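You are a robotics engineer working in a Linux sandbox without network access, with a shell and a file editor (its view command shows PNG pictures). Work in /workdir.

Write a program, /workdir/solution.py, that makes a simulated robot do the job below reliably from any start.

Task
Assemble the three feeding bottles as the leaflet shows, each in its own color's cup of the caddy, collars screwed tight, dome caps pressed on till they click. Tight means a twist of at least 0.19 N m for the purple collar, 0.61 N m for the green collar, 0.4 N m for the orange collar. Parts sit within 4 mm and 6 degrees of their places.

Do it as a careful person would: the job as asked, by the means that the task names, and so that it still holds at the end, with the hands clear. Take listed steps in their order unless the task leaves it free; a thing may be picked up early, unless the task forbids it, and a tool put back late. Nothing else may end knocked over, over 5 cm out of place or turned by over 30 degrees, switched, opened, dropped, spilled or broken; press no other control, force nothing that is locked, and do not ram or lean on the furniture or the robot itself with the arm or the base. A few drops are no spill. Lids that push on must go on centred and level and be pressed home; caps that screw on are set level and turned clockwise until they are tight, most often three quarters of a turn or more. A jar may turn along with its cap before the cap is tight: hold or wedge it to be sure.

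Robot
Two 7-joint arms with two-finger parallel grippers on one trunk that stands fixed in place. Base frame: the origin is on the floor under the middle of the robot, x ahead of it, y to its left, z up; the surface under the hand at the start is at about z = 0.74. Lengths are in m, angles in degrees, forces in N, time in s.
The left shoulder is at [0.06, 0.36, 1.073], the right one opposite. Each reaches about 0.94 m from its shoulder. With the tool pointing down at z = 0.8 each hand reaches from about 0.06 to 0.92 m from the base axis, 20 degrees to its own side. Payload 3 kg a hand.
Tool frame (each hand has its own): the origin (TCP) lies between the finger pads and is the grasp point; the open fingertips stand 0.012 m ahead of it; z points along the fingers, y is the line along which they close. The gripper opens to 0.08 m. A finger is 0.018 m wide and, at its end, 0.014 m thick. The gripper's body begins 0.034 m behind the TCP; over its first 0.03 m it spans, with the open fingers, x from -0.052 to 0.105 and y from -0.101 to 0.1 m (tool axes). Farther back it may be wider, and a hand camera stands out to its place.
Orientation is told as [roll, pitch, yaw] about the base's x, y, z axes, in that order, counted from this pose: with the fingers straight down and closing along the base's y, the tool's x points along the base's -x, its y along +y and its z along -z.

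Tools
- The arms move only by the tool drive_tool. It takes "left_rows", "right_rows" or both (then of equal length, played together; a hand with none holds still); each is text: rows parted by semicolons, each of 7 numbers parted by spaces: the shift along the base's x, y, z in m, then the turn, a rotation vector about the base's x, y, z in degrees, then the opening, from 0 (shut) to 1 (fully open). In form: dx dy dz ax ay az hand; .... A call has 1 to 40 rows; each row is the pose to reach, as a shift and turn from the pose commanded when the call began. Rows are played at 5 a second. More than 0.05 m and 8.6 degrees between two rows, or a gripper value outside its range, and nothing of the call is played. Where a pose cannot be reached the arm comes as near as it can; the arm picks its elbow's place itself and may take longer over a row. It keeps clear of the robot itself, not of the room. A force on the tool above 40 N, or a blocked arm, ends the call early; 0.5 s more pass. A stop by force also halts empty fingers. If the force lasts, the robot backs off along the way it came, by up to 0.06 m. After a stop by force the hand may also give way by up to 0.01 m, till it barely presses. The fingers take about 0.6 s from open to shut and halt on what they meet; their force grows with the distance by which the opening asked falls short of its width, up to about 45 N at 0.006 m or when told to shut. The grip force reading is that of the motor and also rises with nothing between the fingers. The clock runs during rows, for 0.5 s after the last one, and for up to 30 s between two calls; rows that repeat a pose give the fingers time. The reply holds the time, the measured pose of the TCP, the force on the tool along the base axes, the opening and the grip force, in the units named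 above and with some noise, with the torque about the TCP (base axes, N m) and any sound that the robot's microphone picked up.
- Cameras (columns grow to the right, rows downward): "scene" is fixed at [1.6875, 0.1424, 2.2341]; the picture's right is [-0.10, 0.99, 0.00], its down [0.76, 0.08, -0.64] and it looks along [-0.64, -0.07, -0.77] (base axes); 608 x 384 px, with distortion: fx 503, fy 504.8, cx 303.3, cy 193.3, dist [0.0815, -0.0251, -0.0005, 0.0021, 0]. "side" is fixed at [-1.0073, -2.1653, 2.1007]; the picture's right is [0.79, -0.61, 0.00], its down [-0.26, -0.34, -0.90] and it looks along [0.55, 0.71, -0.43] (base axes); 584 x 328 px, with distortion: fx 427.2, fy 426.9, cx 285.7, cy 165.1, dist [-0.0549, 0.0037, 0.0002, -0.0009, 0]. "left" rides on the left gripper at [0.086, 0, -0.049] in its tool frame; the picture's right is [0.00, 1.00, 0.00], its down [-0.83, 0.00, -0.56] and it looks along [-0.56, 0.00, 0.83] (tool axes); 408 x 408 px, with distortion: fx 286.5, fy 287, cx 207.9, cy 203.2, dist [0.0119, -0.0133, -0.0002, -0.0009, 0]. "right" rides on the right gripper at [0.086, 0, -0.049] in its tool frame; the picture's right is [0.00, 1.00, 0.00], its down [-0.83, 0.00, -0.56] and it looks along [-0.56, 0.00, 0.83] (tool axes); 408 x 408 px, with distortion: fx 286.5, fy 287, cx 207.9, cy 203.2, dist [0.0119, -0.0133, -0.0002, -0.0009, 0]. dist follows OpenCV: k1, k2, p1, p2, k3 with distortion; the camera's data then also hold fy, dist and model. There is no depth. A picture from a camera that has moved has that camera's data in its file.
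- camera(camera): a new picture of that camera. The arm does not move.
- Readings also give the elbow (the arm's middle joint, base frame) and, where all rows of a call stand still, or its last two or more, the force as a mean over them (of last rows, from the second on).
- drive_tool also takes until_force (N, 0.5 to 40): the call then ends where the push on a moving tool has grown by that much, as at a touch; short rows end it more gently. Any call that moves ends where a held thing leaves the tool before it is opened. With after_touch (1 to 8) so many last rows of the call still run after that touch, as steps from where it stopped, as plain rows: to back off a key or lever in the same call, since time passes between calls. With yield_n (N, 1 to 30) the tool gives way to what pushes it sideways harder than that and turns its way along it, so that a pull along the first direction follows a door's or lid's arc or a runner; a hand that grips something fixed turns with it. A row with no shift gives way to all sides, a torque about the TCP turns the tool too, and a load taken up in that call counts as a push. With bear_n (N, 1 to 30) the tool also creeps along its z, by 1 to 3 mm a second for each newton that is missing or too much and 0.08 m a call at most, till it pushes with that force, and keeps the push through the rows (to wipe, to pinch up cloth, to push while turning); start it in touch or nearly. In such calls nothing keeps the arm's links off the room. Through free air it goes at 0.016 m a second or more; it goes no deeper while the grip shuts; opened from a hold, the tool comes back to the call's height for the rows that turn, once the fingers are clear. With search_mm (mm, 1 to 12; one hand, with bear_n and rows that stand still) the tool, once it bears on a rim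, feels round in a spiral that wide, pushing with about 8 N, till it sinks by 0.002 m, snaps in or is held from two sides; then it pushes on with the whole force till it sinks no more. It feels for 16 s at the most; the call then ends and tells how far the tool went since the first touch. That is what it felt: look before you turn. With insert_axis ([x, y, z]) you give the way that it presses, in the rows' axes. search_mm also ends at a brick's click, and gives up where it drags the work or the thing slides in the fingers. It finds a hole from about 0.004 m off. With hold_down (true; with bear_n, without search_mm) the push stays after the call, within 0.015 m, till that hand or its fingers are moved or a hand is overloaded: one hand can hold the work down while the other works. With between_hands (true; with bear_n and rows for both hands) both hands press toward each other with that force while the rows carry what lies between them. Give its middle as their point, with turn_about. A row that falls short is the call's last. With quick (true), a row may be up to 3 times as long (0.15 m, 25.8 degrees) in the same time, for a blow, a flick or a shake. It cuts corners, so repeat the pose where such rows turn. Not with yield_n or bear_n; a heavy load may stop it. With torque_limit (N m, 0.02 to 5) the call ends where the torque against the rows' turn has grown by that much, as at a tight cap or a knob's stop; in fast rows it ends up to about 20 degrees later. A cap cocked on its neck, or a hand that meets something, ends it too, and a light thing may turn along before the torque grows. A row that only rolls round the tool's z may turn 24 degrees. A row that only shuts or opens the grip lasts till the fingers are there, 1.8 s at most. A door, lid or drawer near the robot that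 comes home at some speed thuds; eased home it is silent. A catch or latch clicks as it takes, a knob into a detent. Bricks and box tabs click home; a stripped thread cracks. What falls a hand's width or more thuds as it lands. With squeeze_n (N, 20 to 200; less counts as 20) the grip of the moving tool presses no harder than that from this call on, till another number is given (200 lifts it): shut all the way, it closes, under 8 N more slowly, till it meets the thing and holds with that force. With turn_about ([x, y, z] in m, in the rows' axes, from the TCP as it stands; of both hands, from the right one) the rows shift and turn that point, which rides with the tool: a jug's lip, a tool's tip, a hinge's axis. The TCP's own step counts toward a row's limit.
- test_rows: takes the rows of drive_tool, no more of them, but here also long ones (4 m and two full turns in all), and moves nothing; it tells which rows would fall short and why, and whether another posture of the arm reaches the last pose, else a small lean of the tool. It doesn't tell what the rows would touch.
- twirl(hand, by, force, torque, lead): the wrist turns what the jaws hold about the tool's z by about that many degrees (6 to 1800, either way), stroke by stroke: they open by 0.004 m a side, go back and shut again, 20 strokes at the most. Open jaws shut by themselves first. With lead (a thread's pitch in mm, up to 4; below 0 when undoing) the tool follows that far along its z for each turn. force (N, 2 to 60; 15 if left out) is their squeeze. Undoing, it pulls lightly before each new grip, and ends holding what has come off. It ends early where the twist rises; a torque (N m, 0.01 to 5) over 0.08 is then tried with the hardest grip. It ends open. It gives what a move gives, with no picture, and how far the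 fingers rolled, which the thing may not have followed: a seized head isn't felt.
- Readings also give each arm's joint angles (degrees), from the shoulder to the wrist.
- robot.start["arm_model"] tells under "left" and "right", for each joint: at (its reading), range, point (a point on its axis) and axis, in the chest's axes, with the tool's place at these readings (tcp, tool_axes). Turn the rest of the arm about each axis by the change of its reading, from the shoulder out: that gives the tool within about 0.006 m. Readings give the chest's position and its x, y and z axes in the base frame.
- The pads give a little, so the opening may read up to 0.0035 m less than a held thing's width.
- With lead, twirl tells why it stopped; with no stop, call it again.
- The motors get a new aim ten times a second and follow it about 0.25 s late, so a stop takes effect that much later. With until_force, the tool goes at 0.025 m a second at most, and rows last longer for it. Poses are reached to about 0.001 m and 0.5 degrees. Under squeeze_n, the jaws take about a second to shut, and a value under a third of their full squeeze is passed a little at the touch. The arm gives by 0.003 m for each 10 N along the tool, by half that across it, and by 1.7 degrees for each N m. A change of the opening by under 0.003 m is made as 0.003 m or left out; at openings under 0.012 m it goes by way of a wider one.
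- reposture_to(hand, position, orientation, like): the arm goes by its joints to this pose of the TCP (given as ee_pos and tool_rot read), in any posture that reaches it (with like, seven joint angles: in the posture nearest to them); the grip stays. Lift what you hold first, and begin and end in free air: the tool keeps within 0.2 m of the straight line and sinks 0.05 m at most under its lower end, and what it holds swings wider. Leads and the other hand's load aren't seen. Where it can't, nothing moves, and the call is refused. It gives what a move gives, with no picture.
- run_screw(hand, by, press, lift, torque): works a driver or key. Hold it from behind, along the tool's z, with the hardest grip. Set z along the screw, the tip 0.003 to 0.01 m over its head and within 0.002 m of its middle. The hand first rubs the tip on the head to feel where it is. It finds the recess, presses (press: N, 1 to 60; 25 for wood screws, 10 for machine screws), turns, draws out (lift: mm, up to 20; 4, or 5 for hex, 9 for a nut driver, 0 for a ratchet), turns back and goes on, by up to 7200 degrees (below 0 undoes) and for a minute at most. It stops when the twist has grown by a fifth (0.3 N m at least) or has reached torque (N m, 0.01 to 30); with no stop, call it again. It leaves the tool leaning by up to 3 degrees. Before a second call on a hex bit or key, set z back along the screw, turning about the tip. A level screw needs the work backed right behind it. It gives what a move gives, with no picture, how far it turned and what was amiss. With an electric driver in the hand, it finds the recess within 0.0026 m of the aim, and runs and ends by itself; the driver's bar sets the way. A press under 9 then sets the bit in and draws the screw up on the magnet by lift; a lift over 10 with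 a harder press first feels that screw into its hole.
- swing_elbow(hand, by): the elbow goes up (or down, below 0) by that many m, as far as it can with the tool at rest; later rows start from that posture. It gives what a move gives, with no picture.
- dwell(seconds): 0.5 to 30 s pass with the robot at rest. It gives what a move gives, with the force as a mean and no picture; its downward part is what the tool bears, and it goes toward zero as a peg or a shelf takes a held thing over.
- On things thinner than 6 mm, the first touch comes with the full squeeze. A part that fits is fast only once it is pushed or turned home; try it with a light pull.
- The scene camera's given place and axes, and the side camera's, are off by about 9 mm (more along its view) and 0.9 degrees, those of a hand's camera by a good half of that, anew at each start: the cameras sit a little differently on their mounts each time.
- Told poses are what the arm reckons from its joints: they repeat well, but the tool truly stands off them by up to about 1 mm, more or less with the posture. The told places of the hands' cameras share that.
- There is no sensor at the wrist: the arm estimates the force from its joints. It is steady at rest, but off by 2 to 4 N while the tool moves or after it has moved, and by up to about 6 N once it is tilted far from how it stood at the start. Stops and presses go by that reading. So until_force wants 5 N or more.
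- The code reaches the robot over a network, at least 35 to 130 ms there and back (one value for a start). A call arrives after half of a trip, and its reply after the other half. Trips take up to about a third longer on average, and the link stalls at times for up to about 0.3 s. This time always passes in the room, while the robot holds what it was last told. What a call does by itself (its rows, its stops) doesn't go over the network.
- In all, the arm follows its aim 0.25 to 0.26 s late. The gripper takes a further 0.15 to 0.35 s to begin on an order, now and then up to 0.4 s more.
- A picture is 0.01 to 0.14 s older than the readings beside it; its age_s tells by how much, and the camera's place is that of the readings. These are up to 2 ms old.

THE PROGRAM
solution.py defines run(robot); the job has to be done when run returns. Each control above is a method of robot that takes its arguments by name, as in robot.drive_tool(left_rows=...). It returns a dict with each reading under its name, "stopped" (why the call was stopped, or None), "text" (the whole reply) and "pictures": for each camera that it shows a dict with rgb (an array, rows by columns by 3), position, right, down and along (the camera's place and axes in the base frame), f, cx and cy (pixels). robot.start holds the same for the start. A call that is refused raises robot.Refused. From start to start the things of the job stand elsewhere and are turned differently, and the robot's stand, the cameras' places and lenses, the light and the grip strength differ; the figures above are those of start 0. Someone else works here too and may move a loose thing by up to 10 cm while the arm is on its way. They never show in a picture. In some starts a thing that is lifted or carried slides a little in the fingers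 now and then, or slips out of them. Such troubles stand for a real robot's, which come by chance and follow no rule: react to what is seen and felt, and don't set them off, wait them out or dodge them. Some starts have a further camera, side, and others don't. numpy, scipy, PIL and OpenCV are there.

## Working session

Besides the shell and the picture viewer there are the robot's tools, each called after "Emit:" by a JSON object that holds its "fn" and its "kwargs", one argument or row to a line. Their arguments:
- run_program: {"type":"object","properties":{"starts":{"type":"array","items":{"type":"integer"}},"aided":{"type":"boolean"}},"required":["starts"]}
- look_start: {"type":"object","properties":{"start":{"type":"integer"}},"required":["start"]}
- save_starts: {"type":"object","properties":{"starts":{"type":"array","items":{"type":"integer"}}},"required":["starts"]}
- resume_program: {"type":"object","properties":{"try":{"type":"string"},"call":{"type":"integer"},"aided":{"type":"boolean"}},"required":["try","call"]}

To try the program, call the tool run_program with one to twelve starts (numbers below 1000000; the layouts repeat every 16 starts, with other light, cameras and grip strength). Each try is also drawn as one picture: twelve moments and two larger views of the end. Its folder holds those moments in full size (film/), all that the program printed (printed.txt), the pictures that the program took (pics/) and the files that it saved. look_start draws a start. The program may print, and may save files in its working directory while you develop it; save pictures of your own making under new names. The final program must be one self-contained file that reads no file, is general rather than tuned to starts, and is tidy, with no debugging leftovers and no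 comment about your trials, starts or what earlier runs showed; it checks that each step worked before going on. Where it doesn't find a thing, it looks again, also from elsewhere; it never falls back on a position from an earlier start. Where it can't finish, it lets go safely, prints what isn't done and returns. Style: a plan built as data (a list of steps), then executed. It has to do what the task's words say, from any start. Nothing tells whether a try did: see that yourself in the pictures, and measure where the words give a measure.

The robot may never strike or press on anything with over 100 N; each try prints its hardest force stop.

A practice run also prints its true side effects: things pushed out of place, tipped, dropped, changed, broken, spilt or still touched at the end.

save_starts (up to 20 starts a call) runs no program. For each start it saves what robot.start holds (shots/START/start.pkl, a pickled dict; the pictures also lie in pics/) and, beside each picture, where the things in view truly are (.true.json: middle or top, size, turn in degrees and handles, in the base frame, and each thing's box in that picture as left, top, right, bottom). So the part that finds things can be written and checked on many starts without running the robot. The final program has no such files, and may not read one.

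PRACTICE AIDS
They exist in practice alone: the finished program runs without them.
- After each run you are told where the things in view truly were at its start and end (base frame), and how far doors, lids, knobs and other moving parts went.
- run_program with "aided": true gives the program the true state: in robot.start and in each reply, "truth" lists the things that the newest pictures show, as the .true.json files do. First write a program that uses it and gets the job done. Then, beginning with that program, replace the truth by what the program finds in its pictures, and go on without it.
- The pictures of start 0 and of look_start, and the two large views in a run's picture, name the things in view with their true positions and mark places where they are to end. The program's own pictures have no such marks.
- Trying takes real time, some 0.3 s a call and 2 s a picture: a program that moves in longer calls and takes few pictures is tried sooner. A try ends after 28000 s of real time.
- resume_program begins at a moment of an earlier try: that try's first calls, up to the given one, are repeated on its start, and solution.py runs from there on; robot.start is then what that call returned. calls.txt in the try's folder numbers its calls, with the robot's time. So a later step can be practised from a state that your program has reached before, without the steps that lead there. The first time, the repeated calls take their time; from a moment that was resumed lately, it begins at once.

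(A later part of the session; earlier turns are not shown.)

```bash
cd /workdir/dev; cat src/50_space.py src/70_plan.py; cat mk.sh hook.py rec.py
```

```text
# --------------------------------------------------------------------- room to move in

CAMERA = np.array([0.086, 0.0, -0.049])
CELL = 0.01
PLATE = np.array([0.13, 0.043])
LEAFLET_SLOPE, LEAFLET_HEIGHT = 2.0, 0.28


def slab(xs, ys, zs):
    """Points all over a level rectangle at the first z, and round its edge at the others."""
    x, y = np.meshgrid(*(np.linspace(*ends, math.ceil(np.ptp(ends) / 0.012) + 1)
                         for ends in (xs, ys)))
    edge = np.isin(x, xs) | np.isin(y, ys)
    return np.vstack([np.stack([x, y, np.full_like(x, z)], axis=-1)[edge | (z == zs[0])]
                      for z in zs])


PALM = np.vstack([slab((-0.032, 0.032), (-0.102, 0.102), (-0.034, -0.06, -0.09)),
                  slab((-0.053, -0.032), (-0.022, 0.022), (-0.034, -0.06, -0.09)),
                  slab((0.032, 0.106), (-0.024, 0.024), (-0.034, -0.055, -0.08))])
FINGER = np.array([(x, y, z) for x in (-0.01, 0.0, 0.01)
                   for z, inner, outer in ((0.012, 0.0, 0.015), (0.003, 0.0, 0.015),
                                           (-0.006, 0.0, 0.016), (-0.02, 0.008, 0.024),
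                                           (-0.034, 0.012, 0.029))
                   for y in (inner, (inner + outer) / 2, outer)])


def arm_balls(arm, pose, width):
    """Middles and radii of balls that cover the hand, the wrist and the forearm."""
    finger = FINGER + [0.0, width / 2, 0.0]
    hand = np.vstack([finger, finger * [1, -1, 1], PALM])
    column = np.outer([0.13, 0.17, WRIST_BACK], [0.0, 0.0, -1.0])
    wrist = arm.wrist(pose)
    forearm = wrist + np.outer(np.arange(0.0, 0.3, 0.04), unit(arm.shoulder - wrist))
    middles = np.vstack([pose[:3] + np.vstack([hand, column]) @ tool_axes(*pose[3:]).T, forearm])
    return middles, np.where(np.arange(len(middles)) < len(hand), 0.0, 0.056)


def hand_depth(pitch):
    """How far the hand reaches below the TCP."""
    return -np.min(np.vstack([FINGER, PALM]) @ tool_axes(0.0, pitch)[2])


def as_carried(load, pitch):
    """A held thing as it stands to the TCP at this pitch and no yaw."""
    (thing, offset, axis), axes = load, tool_axes(0.0, pitch)
    return Thing(thing.kind, thing.colour, axes @ offset, axes @ axis)


def upright_pitch(load):
    pitch = math.degrees(math.atan2(load[2][0], -load[2][2]))
    return 0.0 if abs(pitch) < 2.0 else pitch


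def best_release(load):
    """The lean left, the pitch and the TCP's height for putting a load down most upright."""
    options = []
    for pitch in (np.clip(upright_pitch(load), -65.0, 65.0), *np.arange(-65.0, 66.0, 2.5)):
        thing = as_carried(load, pitch)
        height = -thing.bounds[0]
        fall = max(0.0, hand_depth(pitch) + 0.002 - height) if abs(pitch) > 20.0 else 0.0
        if fall < 0.005:
            topples = thing.shape.sleeve and thing.lean > 6.0
            cost = 90.0 + abs(thing.lean - 90.0) if topples else thing.lean
            options.append((cost + 700.0 * fall, pitch, height + fall))
    return min(options)


def plate_distance(cups, points):
    along = unit(cups[2].base - cups[0].base)
    local = np.abs((points - cups[1].base) @ np.array([along, np.cross(UP, along)]).T) - PLATE
    gaps = np.concatenate([local, points[..., 2:] - cups[1].base[2]], axis=-1)
    return np.linalg.norm(np.maximum(gaps, 0.0), axis=-1) + np.minimum(gaps.max(axis=-1), 0.0)


class Ground:
    """Where the table is, and where the leaflet's stand begins, as the views show it."""

    def __init__(self, views, cups, things):
        self.xs, self.ys = (np.arange(low, high, CELL) for low, high in AREA.T)
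        self.cells = np.stack(np.meshgrid(self.xs, self.ys, [TABLE], indexing='ij'), -1)[:, :, 0]
        self.top = plate_distance(cups, self.cells) < 0.012
        for view in views:
            pixels = view.project(self.cells)
            self.top |= view.shows(pixels) & (sample(view.table, pixels) > 0.5)
        for thing in things:
            self.top |= thing.distance(self.cells) < 0.012
        covered = sum(np.pad(self.top, ((0, 14), (0, 0)))[k:k + len(self.xs)] for k in range(14)) == 0
        covered[self.xs < 0.6], covered[-1] = False, True
        foot = self.xs[covered.argmax(axis=0)] - CELL / 2
        self.foot = np.min([np.roll(foot, k) for k in (-1, 0, 1)], axis=0)

    def distance(self, points):
        """How far each point is from the table and the leaflet."""
        height = points[..., 2] - TABLE
        ahead = np.interp(points[..., 1], self.ys, self.foot) - points[..., 0]
        leaflet = np.maximum(0.9 * (ahead + height / LEAFLET_SLOPE), height - LEAFLET_HEIGHT)
        return np.minimum(leaflet, height + 0.008)

    def inland(self):
        """Points of the table that lie well away from its edges and from the leaflet."""
        inside = cv2.erode(self.top.astype(np.uint8), np.ones((13, 13), np.uint8), borderValue=0)
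        return self.cells[::2, ::2][inside[::2, ::2] > 0]


# ---------------------------------------------------------------------------- the plan

ATTEMPTS = 6


@dataclass(frozen=True)
class Step:
    aim: str                  # what is true once the step is done
    action: str               # the method of Job that does it
    arguments: tuple = ()
    colour: str = None        # the bottle whose later steps build on it


def build_plan():
    """The steps in the order of the leaflet."""
    def seat(kind, colour):
        return Step(f'{kind} on the {colour} cup', 'seat', (kind, colour), colour)

    plan = [Step('cameras aligned', 'align_cameras'), Step('caddy within reach', 'bring_caddy')]
    for colour in COLOURS:
        plan += [Step(f'room round the {colour} cup', 'make_room'), seat('bottle', colour)]
    plan += [seat('nipple', colour) for colour in COLOURS]
    for colour in COLOURS:
        plan += [seat('collar', colour),
                 Step(f'{colour} collar screwed down', 'run_down', (colour,), colour),
                 Step(f'{colour} collar tight', 'tighten', (colour,), colour)]
    plan += [seat('dome', colour) for colour in COLOURS]
    return plan


def attempt(job, aim, action, *arguments):
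    """Run one action of the job. True if it worked."""
    try:
        getattr(job, action)(*arguments)
    except (Setback, job.robot.Refused) as trouble:
        print(f'{aim}: {trouble}')
        return False
    return True


def run(robot):
    job, plan, undone = Job(robot), build_plan(), []
    if not any(attempt(job, 'looking round', 'survey') for _ in range(2)):
        print('Not done: everything.')
        return
    for step in plan:
        if step.colour and any(other.colour == step.colour for other in undone):
            undone.append(step)
            continue
        for _ in range(ATTEMPTS):
            if attempt(job, step.aim, step.action, *step.arguments):
                break
            any(attempt(job, 'recovering', 'recover') for _ in range(2))
        else:
            undone.append(step)
    for arm in job.arms:
        attempt(job, 'clearing the hands', 'free_hand', arm)
    print('Not done: ' + '; '.join(step.aim for step in undone) if undone else 'Done.')
#!/bin/sh
# mk.sh [final | "CHAOS dict" max seed]
cd /workdir/dev
if [ "$1" = final ]; then cat src/*.py > ../solution.py; else cat src/*.py rec.py hook.py > ../solution.py; printf "CHAOS=${1:-None}\nCHAOS_MAX=${2:-0}\nCHAOS_SEED=${3:-0}\n" >> ../solution.py; fi
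python -c "import ast;ast.parse(open('/workdir/solution.py').read())" && wc -l ../solution.py
python -m pyflakes ../solution.py 2>/dev/null | head

import traceback as _tb
_run=run
def _tp(rob,t):
    T=rob.shots[-1]['truth'] if rob.shots else None
    if not T: return ''
    key={'bottle':'feeding','assembly':'feeding','cup':'caddy'}.get(t.kind,t.kind); c=t.at(0.053 if t.shape.sleeve else t.shape.height/2)
    C=[x for x in T if key in x['name'] and (t.kind in('nipple','cup') or t.colour in x['name'])]
    if not C: return 'true:-'
    x=min(C,key=lambda x:np.linalg.norm(np.array(x['centre'])-c)); p=np.array(x['centre'],float)
    if t.kind=='cup': p=p+(COLOURS.index(t.colour)-1)*CUP_PITCH*heading(x['yaw']); p[2]=c[2]
    return f"err={np.round((c-p)*1000,1)} tilt={x['tilt']}"
def run(robot):
    rob=_Rec(robot)
    def D(t): return f'{t} {np.round(t.base,4)} lean={t.lean:.1f} s={t.score:.2f} {_tp(rob,t)}'
    def wrap(name,after=None):
        fn=getattr(Job,name)
        def w(self,*a,**k):
            if after is None: rob.tag=name; rob.log('==',name,*[str(x) if not isinstance(x,Arm) else x.side for x in a if not isinstance(x,(np.ndarray,list))])
            try: r=fn(self,*a,**k)
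            except Setback as e:
                if not getattr(e,'told',0): rob.log('!! setback in',name,e); e.told=1
                raise
            if after: rob.log('  --',name,after(self,r,*a))
            return r
        setattr(Job,name,w)
    if not getattr(Job,'wrapped',0):
        Job.wrapped=1
        for n in('seat','run_down','tighten','bring_caddy','set_down','take','put_on','press_home','recover','shift','shove'):
            if hasattr(Job,n): wrap(n)
        wrap('survey',lambda j,r:'\n     '.join(['']+[D(t) for t in j.things()]+[str(np.round(a.mount,4)) for a in j.arms]+[str(np.round(j.ground.foot[10:-10:6],2).tolist())]))
        wrap('take_stock',lambda j,r:f'{len(j.loose)} loose, missing {j.missing} cup '+D(j.cups[1]))
        wrap('examine',lambda j,r,t:f'{r} '+D(t))
        wrap('align_cameras',lambda j,r:str([np.round(np.r_[a.mount[:3]*1000,np.degrees(a.mount[3:])],2).tolist() for a in j.arms]))
        wrap('sight',lambda j,r,v,t,*a:f'{r} '+D(t))
        wrap('see_held',lambda j,r,a,v:D(a.load[0][0])+f' in tool {np.round(a.load[0][1]*1000,1)} {np.round(np.degrees(a.load[0][2][:2]),1)}')
        wrap('aim_point',lambda j,r,v,k,c,h:f'{np.round(r,4)} '+(D(j.cup(c)) if k=='bottle' else ''))
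        wrap('check_seat',lambda j,r,a,t,*x:f'{r} '+D(t))
        wrap('twist',lambda j,r,*a:f'{r:.2f}')
    if CHAOS:
        rng=np.random.default_rng(int(abs(robot.start['left_ee_pos'][0])*1e4)+CHAOS_SEED); cross=getattr(Mover,'cross0',Mover.cross); Mover.cross0=cross; left=[CHAOS_MAX]
        def slip(self,arm,goal):
            if arm.load and left[0] and rng.random()<CHAOS.get('assembly' if len(arm.load)>1 else arm.load[0][0].kind,0) and not arm.load[0][0].fallen:
                left[0]-=1; arm.rebase(); line=[arm.drawn_in(p) for p in arm.line(goal,0.03,7.)]; k=int(rng.random()**1.5*len(line)); line=(line+[goal]*3)[:k+3]
                if k>36: return cross(self,arm,goal)
                rows=arm.rows(line).split(';'); w=(arm.width+0.006)/0.08
                rows=[r if i<k else ' '.join(r.split()[:6]+[str(w)]) for i,r in enumerate(rows)]
                arm.read(self.robot.drive_tool(**{arm.side+'_rows':';'.join(rows)}),line[-1][3]); arm.rebase()
                rob.log('** dropped',*[str(l[0]) for l in arm.load],k,'of',len(line)); raise Setback(f'test drop of {arm.load[0][0]} {len(arm.load)}')
            cross(self,arm,goal)
        Mover.cross=slip
    try: _run(rob)
    except Exception: rob.log(_tb.format_exc()); print(_tb.format_exc()[-300:])
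    finally: rob.save()

# ---- development recorder (not part of the final program)
import pickle as _pk, time as _time
class _Rec:
    def __init__(s,r):
        s.r=r; s.start=r.start; s.Refused=r.Refused; s.shots=[]; s.f=open('log.txt','w'); s.last=r.start; s.n=0; s.tag=''
    def log(s,*a): print(*a,file=s.f,flush=True)
    def __getattr__(s,name):
        fn=getattr(s.r,name)
        def call(**k):
            rep=fn(**k); s.n+=1
            if name=='camera':
                c=k['camera']
                s.shots.append(dict(cam=c,n=s.n,tag=s.tag,pic=rep['pictures'][c],truth=rep.get('truth'),read={a:b for a,b in s.last.items() if a not in('pictures','truth','arm_model')}))
                s.log(f'#{s.n} pic {len(s.shots)-1} {c}')
            elif name=='test_rows': s.log(f'#{s.n} test',rep['text'])
            else:
                s.last=rep; o={a:b for a,b in k.items() if not a.endswith('_rows')}
                for h in('left','right'):
                    if h+'_rows' in k or k.get('hand')==h:
                        n=k.get(h+'_rows','').count(';')+1
                        s.log(f"#{s.n} [{rep['clock']:.0f}] {h[0].upper()} {n}r p={rep[h+'_ee_pos']} r={rep[h+'_tool_rot']} F={rep[h+'_contact_force']} Tz={rep[h+'_ft_torque'][2]} w={rep[h+'_gripper_width']} q={[round(v) for v in rep[h+'_joint angles']]} {o or ''}")
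                ex=[l for l in rep['text'].split('\n') if not l.startswith(('left_','right_','clock','chest','left joints allow','right joints allow','stops so far','head pan'))]
                if ex: s.log('    >>',' | '.join(ex).replace('the force on the tool changed by as much as was asked; the commanded pose now lies on the row'+chr(39)+'s line, as far along as the tool got','touch')[:400])
            return rep
        return call
    def save(s): _pk.dump(s.shots,open('shots.pkl','wb'))
```

```bash
cd /workdir/dev; sed -n 1,330p src/60_job.py
```

```text
# ----------------------------------------------------------------------------- the job

TIGHT = {'purple': 0.19, 'green': 0.61, 'orange': 0.40}
TIGHT_MARGIN = 0.35
THREAD_PITCH = 0.0035
THREAD_RISE = 0.0055          # how much higher a collar lies before it is screwed down
COLLAR_GRIP_Z = TABLE + 0.1255
GENTLE, FIRM = 20, 200
TURNING_PITCHES = (-30.0, -25.0, -15.0, 0.0, 15.0, 30.0, 40.0, 45.0, 50.0, 55.0)
NUDGES = ((0.0018, 0), (0.0018, 60), (0.0018, -60), (0.0034, 0), (0.0018, 120), (0.0018, -120),
          (0.0018, 180))
SURVEY = ((0.40, 0.33, 1.14, 0.0), (0.62, 0.30, 1.12, -90.0), (0.62, 0.18, 1.12, 80.0))
SECOND_SURVEY = ((0.42, 0.26, 1.12, 75.0), (0.58, 0.22, 1.10, 0.0), (0.76, 0.36, 1.08, -130.0),
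                 (0.42, 0.40, 1.12, -90.0))
CLOSE_LOOK_Z = TABLE + 0.15
PARK = (0.35, 0.50, 1.10, 0.0)
PARK_JOINTS = np.array([-26.0, -43.0, 0.0, 153.0, 0.0, 70.0, -26.0])
STATION = (0.52, 0.05, 1.10, 0.0)


def mirrored(arm, place):
    """A place given for the left arm, as a pose of this arm."""
    x, y, z, yaw = place
    return pose_at((x, arm.sign * y), z, arm.sign * yaw)


class Job:
    """What is known of the things on the table, and the steps that assemble them."""

    def __init__(self, robot):
        self.robot = robot
        self.mover = Mover(robot)
        self.arms = self.mover.arms
        self.cups, self.loose, self.ground, self.views = None, [], None, []
        self.stacks = {colour: {} for colour in COLOURS}
        self.missing = [seated(kind, colour, UP).sort for kind in PARTS for colour in COLOURS]

    # ---- what is where

    def cup(self, colour):
        return self.cups[COLOURS.index(colour)]

    def on_caddy(self):
        return self.cups + [thing for stack in self.stacks.values() for thing in stack.values()]

    def things(self, but=()):
        return [thing for thing in self.on_caddy() + self.loose if thing not in but]

    def lose(self, thing):
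        self.loose.remove(thing)
        self.missing.append(thing.sort)

    def gap(self, points, but=(), things=None):
        """How far each point is from everything but the named things."""
        middle, span = points.mean(axis=0), np.linalg.norm(np.ptp(points, axis=0))
        near = [thing for thing in (self.things(but) if things is None else things)
                if np.linalg.norm(thing.middle - middle) < span + 0.1]
        return np.min([self.ground.distance(points), plate_distance(self.cups, points) + 0.002,
                       *(thing.distance(points) for thing in near)], axis=0)

    def clearance(self, arm, pose, width, but=(), things=None):
        middles, radii = arm_balls(arm, pose, width)
        return float(np.min(self.gap(middles, but, things) - radii))

    def allowed(self, arm, pose):
        """Within the arm's reach, and well away from the other arm at rest."""
        rest = mirrored(self.mover.other(arm), PARK)
        return arm.reaches(pose) and np.linalg.norm((pose - rest)[:2]) > 0.30

    # ---- looking

    def look(self, arm):
        self.carry(arm)
        return View(self.robot.camera(camera=arm.side)['pictures'][arm.side], arm)

    def look_round(self, places):
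        """Views of the whole table from both hands, which end parked."""
        views = []
        for arm in self.arms:
            self.rise(arm, 1.08)
        for place in places:
            self.mover.move_all({arm: mirrored(arm, place) for arm in self.arms}, hold=1)
            views += [self.look(arm) for arm in self.arms]
        self.mover.move_all({arm: mirrored(arm, PARK) for arm in self.arms})
        for arm in self.arms:
            self.park(arm)
        return views

    def look_about(self, arm, point, z):
        """Views of what is at a point, from three sides."""
        pose, views = arm.drawn_in(pose_at(point, z, 0.0)), []
        while self.ground.distance(pose[:3]) < 0.115:
            pose[0] -= 0.01
        yaws = arm.azimuth(pose) + arm.sign * np.array([-25.0, -130.0, 80.0])
        self.travel(arm, pose_at(pose, z, yaws[0]))
        for yaw in yaws:
            self.mover.spin(arm, yaw, hold=3)
            views.append(self.look(arm))
        return views

    def survey(self):
        """Find the caddy, the parts and the free table."""
        views = []
        for places in (SURVEY, SECOND_SURVEY):
            views += self.look_round(places)
            found = candidates(views, self.missing + [('cup', colour) for colour in COLOURS])
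            cups = pick_cups(found)
            parts, missing = pick_parts(found, self.missing, cups or [], GOOD_FIT)
            if cups and not missing:
                break
        if not cups:
            raise Setback('the caddy is not to be seen')
        calibrate(self.arms, views, cups + parts)
        line_up(cups)
        self.cups, self.loose, self.missing, self.views = cups, parts, missing, views
        self.ground = Ground(views, cups, parts)

    def align_cameras(self):
        """Calibrate both cameras with views from as low as the hands may go."""
        views = list(self.views)
        for arm in self.arms:
            def cost(thing):
                pose = pose_at(thing.base, CLOSE_LOOK_Z, 0.0)
                return (abs(arm.slack(pose) - 0.15) - 0.3 * (thing.kind == 'bottle')
                        + (arm.slack(pose) < 0.03 or not self.allowed(arm, pose))
                        + (self.ground.distance(pose[:3]) < 0.13))

            views += self.look_about(arm, min(self.things(), key=cost).base, CLOSE_LOOK_Z)
        calibrate(self.arms, views, self.things())
        line_up(self.cups)

    def take_stock(self):
        """Look for everything anew, and closely at each part that is not where it was."""
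        views = []
        for places in (SURVEY, SECOND_SURVEY):
            views += self.look_round(places)
            caddy = self.find_caddy(views)
            for thing in list(self.loose):
                seen = confirm(thing.copy(), views, 0.01, self.things([thing]))
                if seen.score < GOOD_FIT + 0.1 or apart(seen, thing) > 0.006:
                    self.lose(thing)
            found = candidates(views, self.missing, True, self.things())
            parts, missing = pick_parts(found, self.missing, self.loose, GOOD_FIT)
            if caddy and not missing:
                break
        self.loose, self.missing = self.loose + parts, missing
        for thing in parts:
            if not self.examine(thing):
                self.lose(thing)
        if not caddy:
            raise Setback('the caddy is not to be seen')

    def examine(self, thing):
        """Find out from close by how a thing lies. False if it isn't there."""
        def ease(arm):
            pose = arm.drawn_in(pose_at(thing.middle, self.cruise(arm), arm.azimuth(thing.middle)))
            return arm.slack(pose_at(thing.middle, pose[2], 0.0)) + self.allowed(arm, pose)

        arm = max(self.arms, key=ease)
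        views = self.look_about(arm, thing.middle, self.cruise(arm))
        seen = how_it_lies(thing, views, self.things([thing]))
        if seen.score >= GOOD_FIT:
            thing.take_place_of(seen)
        return seen.score >= GOOD_FIT

    def caddy_freedoms(self, span, turn, colour='green'):
        return sliding(span) + [Freedom(UP, turn, self.cup(colour).base)]

    def fit_caddy(self, views, span, turn, colour='green', others=()):
        """Copies of what stands on the caddy, moved as one to where the views show them."""
        copies = [thing.copy() for thing in self.on_caddy()]
        shown = [thing for thing in copies if thing.kind in ('cup', 'bottle')]
        fit(shown, views, self.caddy_freedoms(span, turn, colour), [*copies, *others],
            riders=copies)
        return copies

    def find_caddy(self, views):
        """The cups, after looking for the caddy near where it was; None if it isn't seen."""
        best = self.fit_caddy(views, 0.006, 3.0, others=self.loose)
        if best[0].score < GOOD_FIT:
            homes = [thing.copy() for thing in self.on_caddy()]
            for view, cup in itertools.product(views, homes[:3]):
                level = TABLE + (0.045 if self.stacks[cup.colour] else 0.025)
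                for pixel in spots(view, cup.colour):
                    way = (view.on_level(pixel, level) - cup.base) * [1, 1, 0]
                    if np.linalg.norm(way) < 0.15:
                        for thing, home in zip(self.on_caddy(), homes):
                            thing.base = home.base + way
                        trial = self.fit_caddy(views, 0.025, 25.0, cup.colour)
                        best = max(best, trial, key=lambda copies: copies[0].score)
            if best[0].score < GOOD_FIT:
                best = homes
                best[0].score = 0.0
        for thing, copy in zip(self.on_caddy(), best):
            thing.take_place_of(copy)
        return self.cups if best[0].score >= GOOD_FIT else None

    def sight(self, view, thing, span):
        """Update a thing's place from a view; False if it isn't there."""
        seen = thing.copy()
        if fit([seen], [view], sliding(span), self.things([thing])) < FAIR_FIT:
            return False
        thing.take_place_of(seen)
        return True

    # ---- moving

    def carry(self, arm):
        """Bring the place of what the arm holds up to date."""
        for thing, base, axis in arm.load:
            thing.base, thing.axis = arm.pos + arm.axes @ base, arm.axes @ axis
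            thing.pinch = arm.axes[:, 1] if len(arm.load) == 1 else None

    def hold(self, arm, things):
        arm.load = [(thing, (thing.base - arm.pos) @ arm.axes, thing.axis @ arm.axes)
                    for thing in things]

    def held(self, arm):
        self.carry(arm)
        return [thing for thing, _, _ in arm.load]

    def cruise(self, arm, pitch=0.0):
        """The lowest height at which hand and load pass over everything, on to this pitch."""
        tops = [thing.bounds[1] for thing in self.things(self.held(arm))]
        hang = max(max(0.02, hand_depth(turn), *(-as_carried(load, turn).bounds[0] for load in arm.load))
                   for turn in np.linspace(arm.pose[4], pitch, 5))
        return max(tops + [TABLE + 0.106]) + hang + 0.022

    def rise(self, arm, z):
        """Go straight up, and toward the shoulder only where the arm's length demands it."""
        goal = pose_at(arm.pos, z, *arm.pose[3:])
        if goal[2] > arm.pos[2] + 0.002:
            upright = arm.pose.copy()
            while upright[2] < z and arm.slack(raised(upright, 0.005)) > -0.003:
                upright[2] += 0.005
            if arm.pos[2] + 0.004 < upright[2] < z:
                self.mover.move(arm, upright)
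            self.mover.move(arm, arm.drawn_in(goal) if upright[2] < z else goal)

    def park(self, arm):
        rest = mirrored(arm, PARK)
        if np.linalg.norm(arm.pos - rest[:3]) > 0.01:
            self.rise(arm, self.cruise(arm) + 0.03)
            self.mover.raise_elbow(arm)
            self.cross(arm, rest)
        self.mover.reposture(arm, PARK_JOINTS * [arm.sign, 1, 1, 1, 1, 1, arm.sign])

    def cross(self, arm, goal):
        """Go straight to a goal high up, or round the leaflet if that is in the way."""
        arm.rebase()
        if any(self.clearance(arm, pose, JAW_SPAN, things=[]) < 0.0
               for pose in arm.line(goal, 0.02, 10.0)):
            corner = max(arm.aim, goal, key=lambda pose: pose[0]).copy()
            ys = np.linspace(arm.aim[1], goal[1], 30)
            corner[0] = min(corner[0], np.min(np.interp(ys, self.ground.ys, self.ground.foot)) - 0.04)
            self.mover.cross(arm, corner)
        self.mover.cross(arm, goal)

    def travel(self, arm, goal):
        """Park the other arm, then go up, across and down to the goal."""
        self.park(self.mover.other(arm))
        height = self.cruise(arm, goal[4])
        self.rise(arm, height)
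        self.mover.raise_elbow(arm)
        above = arm.drawn_in(pose_at(goal, max(height, goal[2]), *goal[3:]))
        self.cross(arm, above)
        if np.linalg.norm((above - goal)[:3]) > 0.001:
            self.mover.move(arm, goal, hold=1)

    def lower(self, arm, goal, force=6.0):
        """Go down to the goal, or till the hand feels something. True if it did."""
        arm.rebase()
        stop = self.mover.push(arm, goal, until_force=force)
        if stop and 'as much as was asked' not in stop:
            raise Setback(stop)
        return bool(stop)

    # ---- choosing how to take hold

    def grip_pose(self, thing, yaw, pitch):
        pose = pose_at(thing.at(thing.shape.grip), thing.at(thing.shape.grip)[2], yaw, pitch)
        return raised(pose, 0.005 * abs(math.sin(math.radians(pitch))))

    def width(self, thing, pose):
        """The width of the thing between the fingers at this pose."""
        if abs(thing.axis @ tool_axes(*pose[3:])[:, 1]) > 0.8:
            return thing.shape.height
        return thing.shape.width_at(thing.split(pose[:3])[1])

    def opening(self, thing, pose):
        return min(JAW_SPAN, self.width(thing, pose) + 0.016)

    def best_yaw(self, arm, pose_for, width, target, but, things=None):
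        """The cost and pose of the best yaw, or None: roomy, with a clear view, and near."""
        options = []
        for yaw in np.arange(*arm.yaws(target.base), 10.0):
            pose = pose_for(yaw)
            if not self.allowed(arm, pose):
                continue
            room = self.clearance(arm, pose, width, but, things)
            if room < 0.003:
                continue
            eye = pose[:3] + 0.04 * UP + tool_axes(*pose[3:]) @ CAMERA
            line = eye + np.outer(np.linspace(0.0, 0.75, 10), target.middle - eye)
            view = np.min(self.gap(line, but, things))
            cost = (3.0 * max(0.0, 1 - room / 0.015) + max(0.0, 1 - view / 0.025)
                    + abs(yaw - arm.azimuth(pose)) / 200.0)
            options.append((cost, pose))
        return min(options, key=lambda option: option[0], default=None)

    def grasp(self, arm, thing, pitches=(0.0,), things=None):
        """The cost and pose of this arm's best grasp of an upright thing, or None."""
        options = []
        for pitch in pitches:
            option = self.best_yaw(arm, lambda yaw: self.grip_pose(thing, yaw, pitch),
                                   thing.shape.width_at(thing.shape.grip) + 0.016,
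                                   thing, [thing], things)
            if option:
                options.append((option[0] + abs(pitch) / 12.0, option[1]))
        return min(options, key=lambda option: option[0], default=None)

    def any_grasp(self, thing, things=None):
        """The arm and the pose for taking a thing, with the tool leaning if need be, or None."""
        if thing.fallen:
            return self.turning_grasp(thing, things)
        for pitches in ((0.0,), (-12.0, 12.0, -22.0, 22.0), (-28.0, 30.0, 38.0, 46.0)):
            options = [(option[0] - arm.slack(option[1]), arm, option[1]) for arm in self.arms
                       if (option := self.grasp(arm, thing, pitches, things))]
            if options:
```

```bash
cd /workdir/dev; sed -n '331,$p' src/60_job.py
```

```text
                return min(options, key=lambda option: option[0])[1:]
        return None

    def turning_grasp(self, thing, things):
        """The arm and the pose from which a fallen thing can be put down most upright."""
        shape, options = thing.shape, []
        if thing.lean > 160.0:
            grips = [(0.012, skew) for skew in range(0, 180, 15)]
        else:
            heights = (shape.grip, 0.05, 0.012) if shape.sleeve else (shape.grip,)
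            grips = list(itertools.product(heights, (0, -15, 15, -30, 30)))
            grips += [] if shape.sleeve else [(shape.middle, 90)]
        for (height, skew), side, pitch in itertools.product(grips, (0, 180), TURNING_PITCHES):
            point = thing.at(height)
            lift = max(0.0, TABLE + hand_depth(pitch) + 0.003 - point[2])
            pose = pose_at(point, point[2] + lift, bearing(thing.axis) + side + skew, pitch)
            axes = tool_axes(*pose[3:])
            if lift > 0.007 or np.min(thing.distance(pose[:3] + PALM @ axes.T)) < 0.003:
                continue
            left, last_pitch, _ = best_release((thing, (thing.base - pose[:3]) @ axes, thing.axis @ axes))
            cost = left + 500.0 * lift + (pitch ** 2 + last_pitch ** 2) / 500.0
            cost += abs(skew) / 2 * (thing.lean <= 160.0)
            for arm in self.arms:
                pose = pose_at(pose, pose[2], nearest_turn(pose[3], np.mean(arm.yaws(point))), pitch)
                if self.allowed(arm, pose):
                    room = self.clearance(arm, pose, self.opening(thing, pose), [thing], things)
                    if room > 0.002:
                        options.append((cost + 15.0 * max(0.0, 1 - room / 0.01)
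                                        + abs(pose[3] - np.mean(arm.yaws(point))) / 20.0, arm, pose))
        return min(options, key=lambda option: option[0])[1:] if options else None

    def serving(self, point):
        """The arms that can work upright over a cup at this point, the nearer first."""
        poses = [pose_at(point, TABLE + z, 0.0) for z in (0.105, 0.185)]
        arms = [arm for arm in self.arms if all(self.allowed(arm, pose) for pose in poses)]
        return sorted(arms, key=lambda arm: -arm.slack(poses[0]))

    # ---- taking and putting down

    def take(self, arm, thing, pose, squeeze=GENTLE):
        """Go to a thing, look at it from high and from low, and shut the fingers on it."""
        if arm.load:
            raise Setback(f'the {arm.side} hand is not free')
        arm.opening = self.opening(thing, pose) / JAW_SPAN
        planned, plan, over = thing.base, pose, thing.bounds[1] + 0.03 - pose[2]
        self.travel(arm, arm.drawn_in(pose_at(pose, self.cruise(arm, pose[4]), *pose[3:])))
        for span in (0.012, 0.006):
            seen = self.sight(self.look(arm), thing, span)
            if np.linalg.norm(thing.base - planned) > 0.008 or not (seen or span > 0.01):
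                raise Setback(f'the {thing} is not where it was')
            pose = plan + [*(thing.base - planned), 0.0, 0.0]
            self.mover.settle(arm, raised(pose, over))
        if self.lower(arm, pose) and arm.pos[2] > pose[2] + 0.003:
            raise Setback(f'the fingers met something on their way to the {thing}')
        self.shut(arm, thing, squeeze)
        skew = thing.axis @ arm.axes[:, 1]
        if thing.fallen and abs(skew) < 0.8:
            height = thing.split(arm.pos)[1]
            point, thing.axis = thing.at(height), unit(thing.axis - skew * arm.axes[:, 1])
            thing.base = point - height * thing.axis
        self.hold(arm, [thing])

    def shut(self, arm, thing, squeeze):
        width = self.width(thing, arm.pose) * (1.0 - thing.shape.give)
        self.mover.jaws(arm, 0.0, squeeze_n=squeeze)
        if abs(arm.width - width) > (0.016 if thing.fallen else 0.0045):
            raise Setback(f'the fingers do not hold the {thing}')

    def let_go(self, arm):
        for thing in self.held(arm):
            thing.pinch = None
        arm.load = []
        self.mover.release(arm, arm.width + 0.016)

    def see_held(self, arm, view):
        """Measure how the load sits in the fingers: as taken or lower, unless it plainly isn't."""
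        held, (ahead, across, along) = self.held(arm), arm.axes.T
        slid, swung = [thing.copy() for thing in held], [thing.copy() for thing in held]
        others = self.things(held)
        for span, turn in ((0.009, 12.0), (0.003, 3.0)):
            shifts = [Freedom(across, 0.003), Freedom(along, span)]
            swing = [Freedom(across, turn, arm.pos)]
            fit(slid, [view], shifts + swing * (len(held) > 1), slid + others)
            fit(swung, [view], shifts + swing + [Freedom(ahead, span)], swung + others)
        best = swung if swung[0].score > slid[0].score + 0.15 else slid
        if best[0].score >= FAIR_FIT:
            for thing, copy in zip(held, best):
                thing.take_place_of(copy)
            self.hold(arm, held)

    def upright_pose(self, arm, base, yaw):
        """The pose at which the load stands upright with its base at this point."""
        pitch = upright_pitch(arm.load[0])
        return np.array([*(base - tool_axes(yaw, pitch) @ arm.load[0][1]), yaw, pitch])

    def free_spot(self, arm, takers):
        """The pose at which the arm best sets its load down for one of the takers."""
        thing, (_, pitch, height) = arm.load[0][0], best_release(arm.load[0])
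        middle = as_carried(arm.load[0], pitch).middle
        others = self.finished_pile() + [other for other in self.loose if other is not thing]
        points = self.ground.inland()
        room = np.min([plate_distance(self.cups, points) - 0.04]
                      + [np.linalg.norm((points - other.middle)[:, :2], axis=1)
                         - (0.08 if other.shape.sleeve else 0.03) for other in others], axis=0)
        wanted = 0.12 if thing.fallen else 0.075
        costs = np.linalg.norm(points - thing.middle, axis=1) + 8.0 * np.maximum(wanted - room, 0.0)
        for point in points[np.argsort(costs)]:
            there = Thing(thing.kind, thing.colour, point)

            def pose_for(yaw):
                shift = Rotation.from_euler('z', yaw, degrees=True).apply(middle)
                return pose_at(point - shift, TABLE + height, yaw, pitch)

            if any(taker.slack(pose_at(point, TABLE, 0.0)) > (0.15 if thing.fallen else 0.02)
                   and self.grasp(taker, there, things=others) for taker in takers):
                option = self.best_yaw(arm, pose_for, arm.width + 0.016, there, [thing], others)
                if option:
                    return option[1]
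        raise Setback(f'there is no free place for the {thing}')

    def set_down(self, arm, takers):
        """Put the load on a free part of the table, as upright as the hand allows."""
        thing = self.held(arm)[0]
        self.rise(arm, self.cruise(arm))
        self.see_held(arm, self.look(arm))
        pose = self.free_spot(arm, takers)
        self.travel(arm, raised(pose, 0.014))
        spare = pose[2] - TABLE - hand_depth(pose[4]) - 0.001
        self.lower(arm, raised(pose, -np.clip(spare, 0.0, 0.008)))
        self.let_go(arm)
        if thing.lean < 45.0:
            thing.base, thing.axis = np.array([*thing.base[:2], TABLE]), UP
        self.rise(arm, self.cruise(arm))

    def shift(self, thing, takers):
        """Move a thing to a free place, or else a neighbour that keeps the hand from it."""
        neighbours = sorted((other for other in self.loose if apart(other, thing) < 0.15),
                            key=lambda other: apart(other, thing))
        for other in neighbours:
            grasp = self.any_grasp(other)
            if grasp:
                fallen = other.fallen
                self.take(grasp[0], other, grasp[1])
                self.set_down(grasp[0], takers if other is thing else self.arms)
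                if fallen and not self.examine(other):
                    raise Setback(f'the {other} has rolled away')
                return
            if other is thing and not self.any_grasp(thing, self.on_caddy()):
                break
        raise Setback(f'the {thing} cannot be reached')

    def fetch(self, kind, colour):
        """Take a part with an arm that can work over its cup, by way of the table if need be."""
        takers = self.serving(self.cup(colour).base)
        parts = [thing for thing in self.loose if thing.sort == seated(kind, colour, UP).sort]
        if not takers or not parts:
            raise Setback(f'the {colour} cup is out of reach' if parts else f'no {kind} is in sight')
        for _ in range(7):
            options = [(option[0] + 3.0 * apart(thing, self.cup(colour)) - arm.slack(option[1]),
                        option[1], arm, thing)
                       for arm, thing in itertools.product(takers, parts)
                       if not thing.fallen and (option := self.grasp(arm, thing))]
            if options:
                _, pose, arm, thing = min(options, key=lambda option: option[0])
                self.take(arm, thing, pose)
                return arm, thing
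            self.shift(next((thing for thing in parts if self.any_grasp(thing)), parts[0]), takers)
        raise Setback(f'the {parts[0]} cannot be taken upright')

    # ---- putting a part on the caddy

    def aim_point(self, view, kind, colour, held):
        """Where the axis of the cup, or of what stands in it, is seen."""
        if kind == 'bottle':
            copies = self.fit_caddy([view], 0.008, 4.0, colour, self.loose + held)
            if copies[0].score < 0.35:
                raise Setback('the caddy is not where it was')
            for thing, copy in zip(self.on_caddy(), copies):
                thing.take_place_of(copy)
            return self.cup(colour).base
        below = {'nipple': ['bottle'], 'collar': ['bottle', 'nipple'], 'dome': ['collar']}[kind]
        marks = [self.stacks[colour][name] for name in below]
        if not all([self.sight(view, mark, 0.006) for mark in marks]):
            raise Setback(f'the {colour} bottle is not as it was left')
        return np.mean([mark.base for mark in marks], axis=0)

    def put_on(self, arm, colour):
        """Line the load up over its place and lower it till it touches."""
        held, cup = self.held(arm), self.cup(colour)
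        kind = 'bottle' if held[0].shape.sleeve else held[0].kind
        pile = [cup, *(thing for thing in self.stacks[colour].values() if thing not in held)]
        top = max(thing.bounds[1] for thing in pile)
        rest = TABLE + KINDS[kind].seat + {'collar': THREAD_RISE, 'dome': 0.007}.get(kind, 0.0)
        first_touch = {'bottle': top, 'nipple': top, 'collar': rest + 0.009}.get(kind, rest)

        def pose_for(point, z, yaw):
            return self.upright_pose(arm, np.array([*point[:2], z]), yaw)

        option = self.best_yaw(arm, lambda yaw: pose_for(cup.base, rest, yaw),
                               arm.width + 0.016, pile[-1], pile + held)
        if option is None:
            raise Setback(f'there is no room for the hand over the {colour} cup')
        yaw = option[1][3]
        hover = top + 0.03
        home = rest + {'bottle': 0.006, 'collar': 0.01}.get(kind, 0.003)
        self.travel(arm, arm.drawn_in(pose_for(pile[-1].base, hover, yaw)))
        for _ in range(3):
            view = self.look(arm)
            self.see_held(arm, view)
            point = self.aim_point(view, kind, colour, held)
            self.mover.move(arm, pose_for(point, top + 0.006, yaw), step=0.02)
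            self.mover.settle(arm, pose_for(point, first_touch + 0.006, yaw))
            if self.feel_in(arm, pose_for(point, rest - 0.01, yaw), home):
                return
            self.mover.move(arm, arm.drawn_in(pose_for(point, hover, yaw)), step=0.02, hold=1)
        raise Setback(f'the {held[0]} does not go into its place')

    def feel_in(self, arm, goal, home):
        """Lower the load till its base is below home, trying beside the goal where it hangs."""
        self.lower(arm, goal)
        way = bearing(arm.pos - goal[:3])
        for far, turn in NUDGES:
            if self.held(arm)[0].base[2] < home:
                break
            beside = goal + [*(far * heading(way + turn)), 0.0, 0.0]
            self.mover.move(arm, pose_at(beside, arm.pos[2] + 0.004, *goal[3:]), hold=3)
            self.lower(arm, beside)
        return self.held(arm)[0].base[2] < home

    def check_seat(self, arm, thing, colour, above=0.0):
        """Look at a part from over its cup; it has to be level, centred and low enough."""
        cup = self.cup(colour)
        self.rise(arm, thing.bounds[1] + (0.06 if thing.shape.sleeve else 0.035))
        view, others = self.look(arm), self.things([thing])
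        seat = TABLE + thing.shape.seat + above
        thing.base, thing.axis = np.array([*thing.base[:2], seat]), UP
        level = thing.copy()
        fit([level], [view], sliding(0.005), others)
        free = level.copy()
        if not thing.shape.sleeve:
            fit([free], [view], sliding(0.006) + [Freedom(UP, 0.009)], others)
        if level.score > 0.35 and abs(free.base[2] - seat) < 0.003 and apart(level, cup) < 0.007:
            thing.take_place_of(level)
            return True
        thing.take_place_of(free)
        return False

    def seat(self, kind, colour):
        arm, thing = self.fetch(kind, colour)
        self.put_on(arm, colour)
        if kind == 'dome':
            self.press_home(arm)
        grip = arm.aim
        self.let_go(arm)
        if not self.check_seat(arm, thing, colour, THREAD_RISE if kind == 'collar' else 0.0):
            self.lower(arm, grip)
            self.shut(arm, thing, GENTLE)
            self.hold(arm, [thing])
            raise Setback(f'the {thing} does not sit right')
        self.loose.remove(thing)
        self.stacks[colour].update({kind: thing} if kind in PARTS else
                                   {part: seated(part, colour, thing.base) for part in PARTS[:3]})

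    def press_home(self, arm):
        """Press the dome straight down, harder and harder, till it clicks."""
        self.mover.jaws(arm, 0.0, squeeze_n=FIRM)
        start = arm.pos[2]
        clicked = self.press(arm, 32.0)
        self.ease_off(arm)
        if not clicked and arm.pos[2] > start - 0.005:
            raise Setback('the dome does not click')

    def press(self, arm, force):
        """Press down step by step till the force is there, or till it clicks. True if it did."""
        start, idle = arm.pos[2], arm.force[2]
        for _ in range(16):
            stop = self.mover.push(arm, raised(arm.aim, -0.0025), hold=1)
            if 'snap' in self.mover.heard or 'click' in self.mover.heard:
                return True
            if stop or arm.force[2] - idle > force or arm.pos[2] < start - 0.014:
                break
        return False

    def ease_off(self, arm):
        """Take the pressure off without lifting."""
        self.mover.push(arm, pose_at(arm.aim, arm.pos[2], *arm.aim[3:]), step=0.01, hold=1)

    # ---- screwing

    def nearest_arm(self, colour):
        cup = self.cup(colour)
        arms = self.serving(cup.base)
        if not arms:
            raise Setback(f'the {colour} cup is out of reach')
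        return min(arms, key=lambda arm: np.linalg.norm((arm.pos - cup.base)[:2]))

    def grip_collar(self, arm, colour, yaw):
        """Look at the collar from where the hand is, turn to the yaw and take it firmly."""
        collar = self.stacks[colour]['collar']
        arm.opening = (2 * collar.shape.radius + 0.014) / JAW_SPAN
        above = pose_at(collar.base, TABLE + 0.178, arm.pose[3])
        if np.linalg.norm((arm.pos - above[:3])[:2]) > 0.01:
            self.travel(arm, pose_at(above, above[2], yaw))
        else:
            self.mover.move(arm, above, step=0.02)
            self.mover.spin(arm, yaw)
        if not self.sight(self.look(arm), collar, 0.006):
            raise Setback(f'the {collar} is not where it was')
        self.mover.move(arm, pose_at(collar.base, COLLAR_GRIP_Z + 0.02, yaw), step=0.02)
        self.mover.settle(arm, pose_at(collar.base, COLLAR_GRIP_Z + 0.001, yaw))
        self.shut(arm, collar, FIRM)

    def run_down(self, colour):
        """Screw the collar on, pressing so that the bottle stays put, till it sinks no more."""
        arm, collar = self.nearest_arm(colour), self.stacks[colour]['collar']
        low, high = arm.yaws(collar.base)
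        low, high, sunk = low + 15.0, high - 15.0, 0.0
        lead = THREAD_PITCH * (high - low) / 360.0
        for _ in range(6):
            self.grip_collar(arm, colour, high)
            self.press(arm, 10.0)
            before = arm.pos[2]
            stop = self.mover.push(arm, pose_at(arm.aim, arm.aim[2] - lead / 2, low), turn=15.0, hold=1)
            sank = before - arm.pos[2]
            self.ease_off(arm)
            self.let_go(arm)
            if stop:
                raise Setback(stop)
            sunk += sank
            collar.base = collar.base - sank * UP
            if sank < 0.6 * lead and sunk > 0.6 * THREAD_RISE:
                break
        if not self.check_seat(arm, collar, colour):
            raise Setback(f'the {collar} has not gone down its thread')

    def tighten(self, colour):
        """Lift the bottle by its collar, hold it with the other hand, twist, and put it back."""
        if not self.stacks[colour]:
            self.seat('assembly', colour)
        arm, stack = self.nearest_arm(colour), self.stacks[colour]
        holder, body = self.mover.other(arm), list(stack.values())
        yaw = self.best_yaw(arm, lambda yaw: pose_at(stack['collar'].base, COLLAR_GRIP_Z, yaw),
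                            0.07, stack['collar'], body + [self.cup(colour)])
        if yaw is None:
            raise Setback(f'there is no room for the hand over the {colour} cup')
        self.grip_collar(arm, colour, yaw[1][3])
        for thing in body:
            thing.base = np.array([*stack['collar'].base[:2], thing.base[2]])
        self.hold(arm, body)
        self.mover.move(arm, raised(arm.pose, 0.04), step=0.01)
        self.travel(arm, mirrored(arm, STATION))
        self.see_held(arm, self.look(arm))
        bottle, way = stack['bottle'], arm.sign * 75.0
        grip = np.array([*(bottle.at(0.04) - 0.003 * heading(way)), way, -90.0])
        back = np.array([*heading(way), 0.0, 0.0])
        path = [raised(grip - 0.15 * back, 0.05) + [0, 0, 0, 0, 45.0], grip - 0.10 * back]
        holder.opening = 1.0
        for pose in path:
            self.mover.move(holder, pose)
        try:
            self.mover.move(holder, grip, step=0.02, hold=1)
            self.shut(holder, bottle, FIRM)
            twist = self.twist(arm, holder, TIGHT[colour] + TIGHT_MARGIN)
        finally:
            self.mover.release(holder, JAW_SPAN)
            for pose in [*path[::-1], mirrored(holder, PARK)]:
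                self.mover.move(holder, pose)
        self.put_back(arm, colour)
        if twist < TIGHT[colour] + TIGHT_MARGIN:
            raise Setback(f'the {colour} collar is not tight')

    def put_back(self, arm, colour):
        stack = self.stacks[colour]
        self.put_on(arm, colour)
        self.let_go(arm)
        for thing in stack.values():
            thing.base, thing.axis = np.array([*thing.base[:2], TABLE + thing.shape.seat]), UP
        if not self.check_seat(arm, stack['collar'], colour):
            raise Setback(f'the {colour} bottle does not sit right')

    def twist(self, arm, holder, goal):
        """Turn the collar in small steps till both arms feel the twist. Returns the most felt."""
        def felt():
            return (arm.torque[2] - holder.torque[2]) / 2

        self.mover.push(arm, arm.aim, hold=3)
        idle, twist, most = felt(), 0.0, 0.0
        while most < goal and arm.aim[3] > arm.yaws(arm.pos)[0] + 10.0:
            turn = np.clip((goal + 0.1 - twist) / 0.25, 1.0, 4.0)
            if self.mover.push(arm, arm.aim - [0, 0, 0, turn, 0], hold=3):
                break
            twist = felt() - idle
            most = max(most, twist)
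        self.mover.push(arm, arm.aim + [0, 0, 0, max(twist, 0.0) / 0.3, 0], hold=1)
        return most

    # ---- making room, and getting out of trouble

    def finished_pile(self):
        """The caddy as it will stand in the end."""
        return self.cups + [seated(kind, cup.colour, cup.base) for cup in self.cups for kind in PARTS]

    def make_room(self):
        """Move aside the small parts that the hand could not take beside the assembled bottles."""
        small = [thing for thing in self.loose if not thing.shape.sleeve]
        for thing in small:
            later = self.finished_pile() + [other for other in small if other is not thing]
            if not self.any_grasp(thing, later) and self.any_grasp(thing):
                self.shift(thing, self.arms)

    def free_hand(self, arm):
        """Put down what the arm still holds, or open the fingers, and lift the hand clear."""
        held = self.held(arm)
        if held:
            self.mover.jaws(arm, 0.0)
        if held and arm.width > 0.012 and len(held) > 1:
            self.put_back(arm, held[0].colour)
        elif held and arm.width > 0.012:
            self.set_down(arm, self.arms)
        elif held or arm.opening == 0.0:
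            self.let_go(arm)
            if len(held) > 1:
                self.stacks[held[0].colour].clear()
                self.missing.append(('assembly', held[0].colour))
        if len(held) == 1:
            self.lose(held[0])
        arm.opening = max(arm.opening, 0.6)
        self.park(arm)

    def recover(self):
        """After a setback: empty both hands and look for everything anew."""
        for arm in sorted(self.arms, key=lambda arm: len(arm.load)):
            self.free_hand(arm)
        self.take_stock()

    # ---- the caddy

    def bring_caddy(self):
        """Slide the caddy nearer, by as little as will do, if a cup is out of reach."""
        if all(self.serving(cup.base) for cup in self.cups):
            return
        middle, options = self.cups[1].base, []
        along = bearing(self.cups[2].base - self.cups[0].base)
        for far, way, turn in itertools.product(
                (0.02, 0.035, 0.045, 0.07, 0.10, 0.14), range(120, 241, 10), range(-24, 25, 4)):
            row = [Thing('cup', cup.colour, middle + far * heading(way)
                         + (k - 1) * CUP_PITCH * heading(along + turn))
                   for k, cup in enumerate(self.cups)]
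            slack = min(max(arm.slack(pose_at(cup.base, TABLE + 0.185, 0.0)) for arm in self.arms)
                        for cup in row)
            if slack > 0.004:
                blocking = [thing for thing in self.loose
                            if plate_distance(row, thing.base) < thing.shape.radius + 0.006]
                cost = (far > 0.05) + 0.1 * len(blocking) + far + abs(turn) / 500 - 6.0 * min(slack, 0.015)
                options.append((cost, row, turn, blocking))
        if not options:
            raise Setback('the caddy cannot be brought within reach')
        _, row, turn, blocking = min(options, key=lambda option: option[0])
        for thing in blocking:
            self.shift(thing, self.arms)
        for k in (1, 0, 2):
            arm, pose = self.any_grasp(self.cups[k]) or (None, None)
            if arm and arm.reaches(pose + [*(row[k].base - self.cups[k].base), turn, 0.0]):
                break
        else:
            raise Setback('the caddy cannot be reached')
        self.take(arm, self.cups[k], pose, FIRM)
        arm.load = []
        shift = row[k].base - self.cups[k].base
        self.mover.move(arm, arm.pose + [*shift, turn, 0.0], step=0.005, turn=2.0)
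        self.let_go(arm)
        self.cups = row
        self.rise(arm, TABLE + 0.2)
        if not self.find_caddy([self.look(arm)]):
            raise Setback('the caddy is not where it should be')
```

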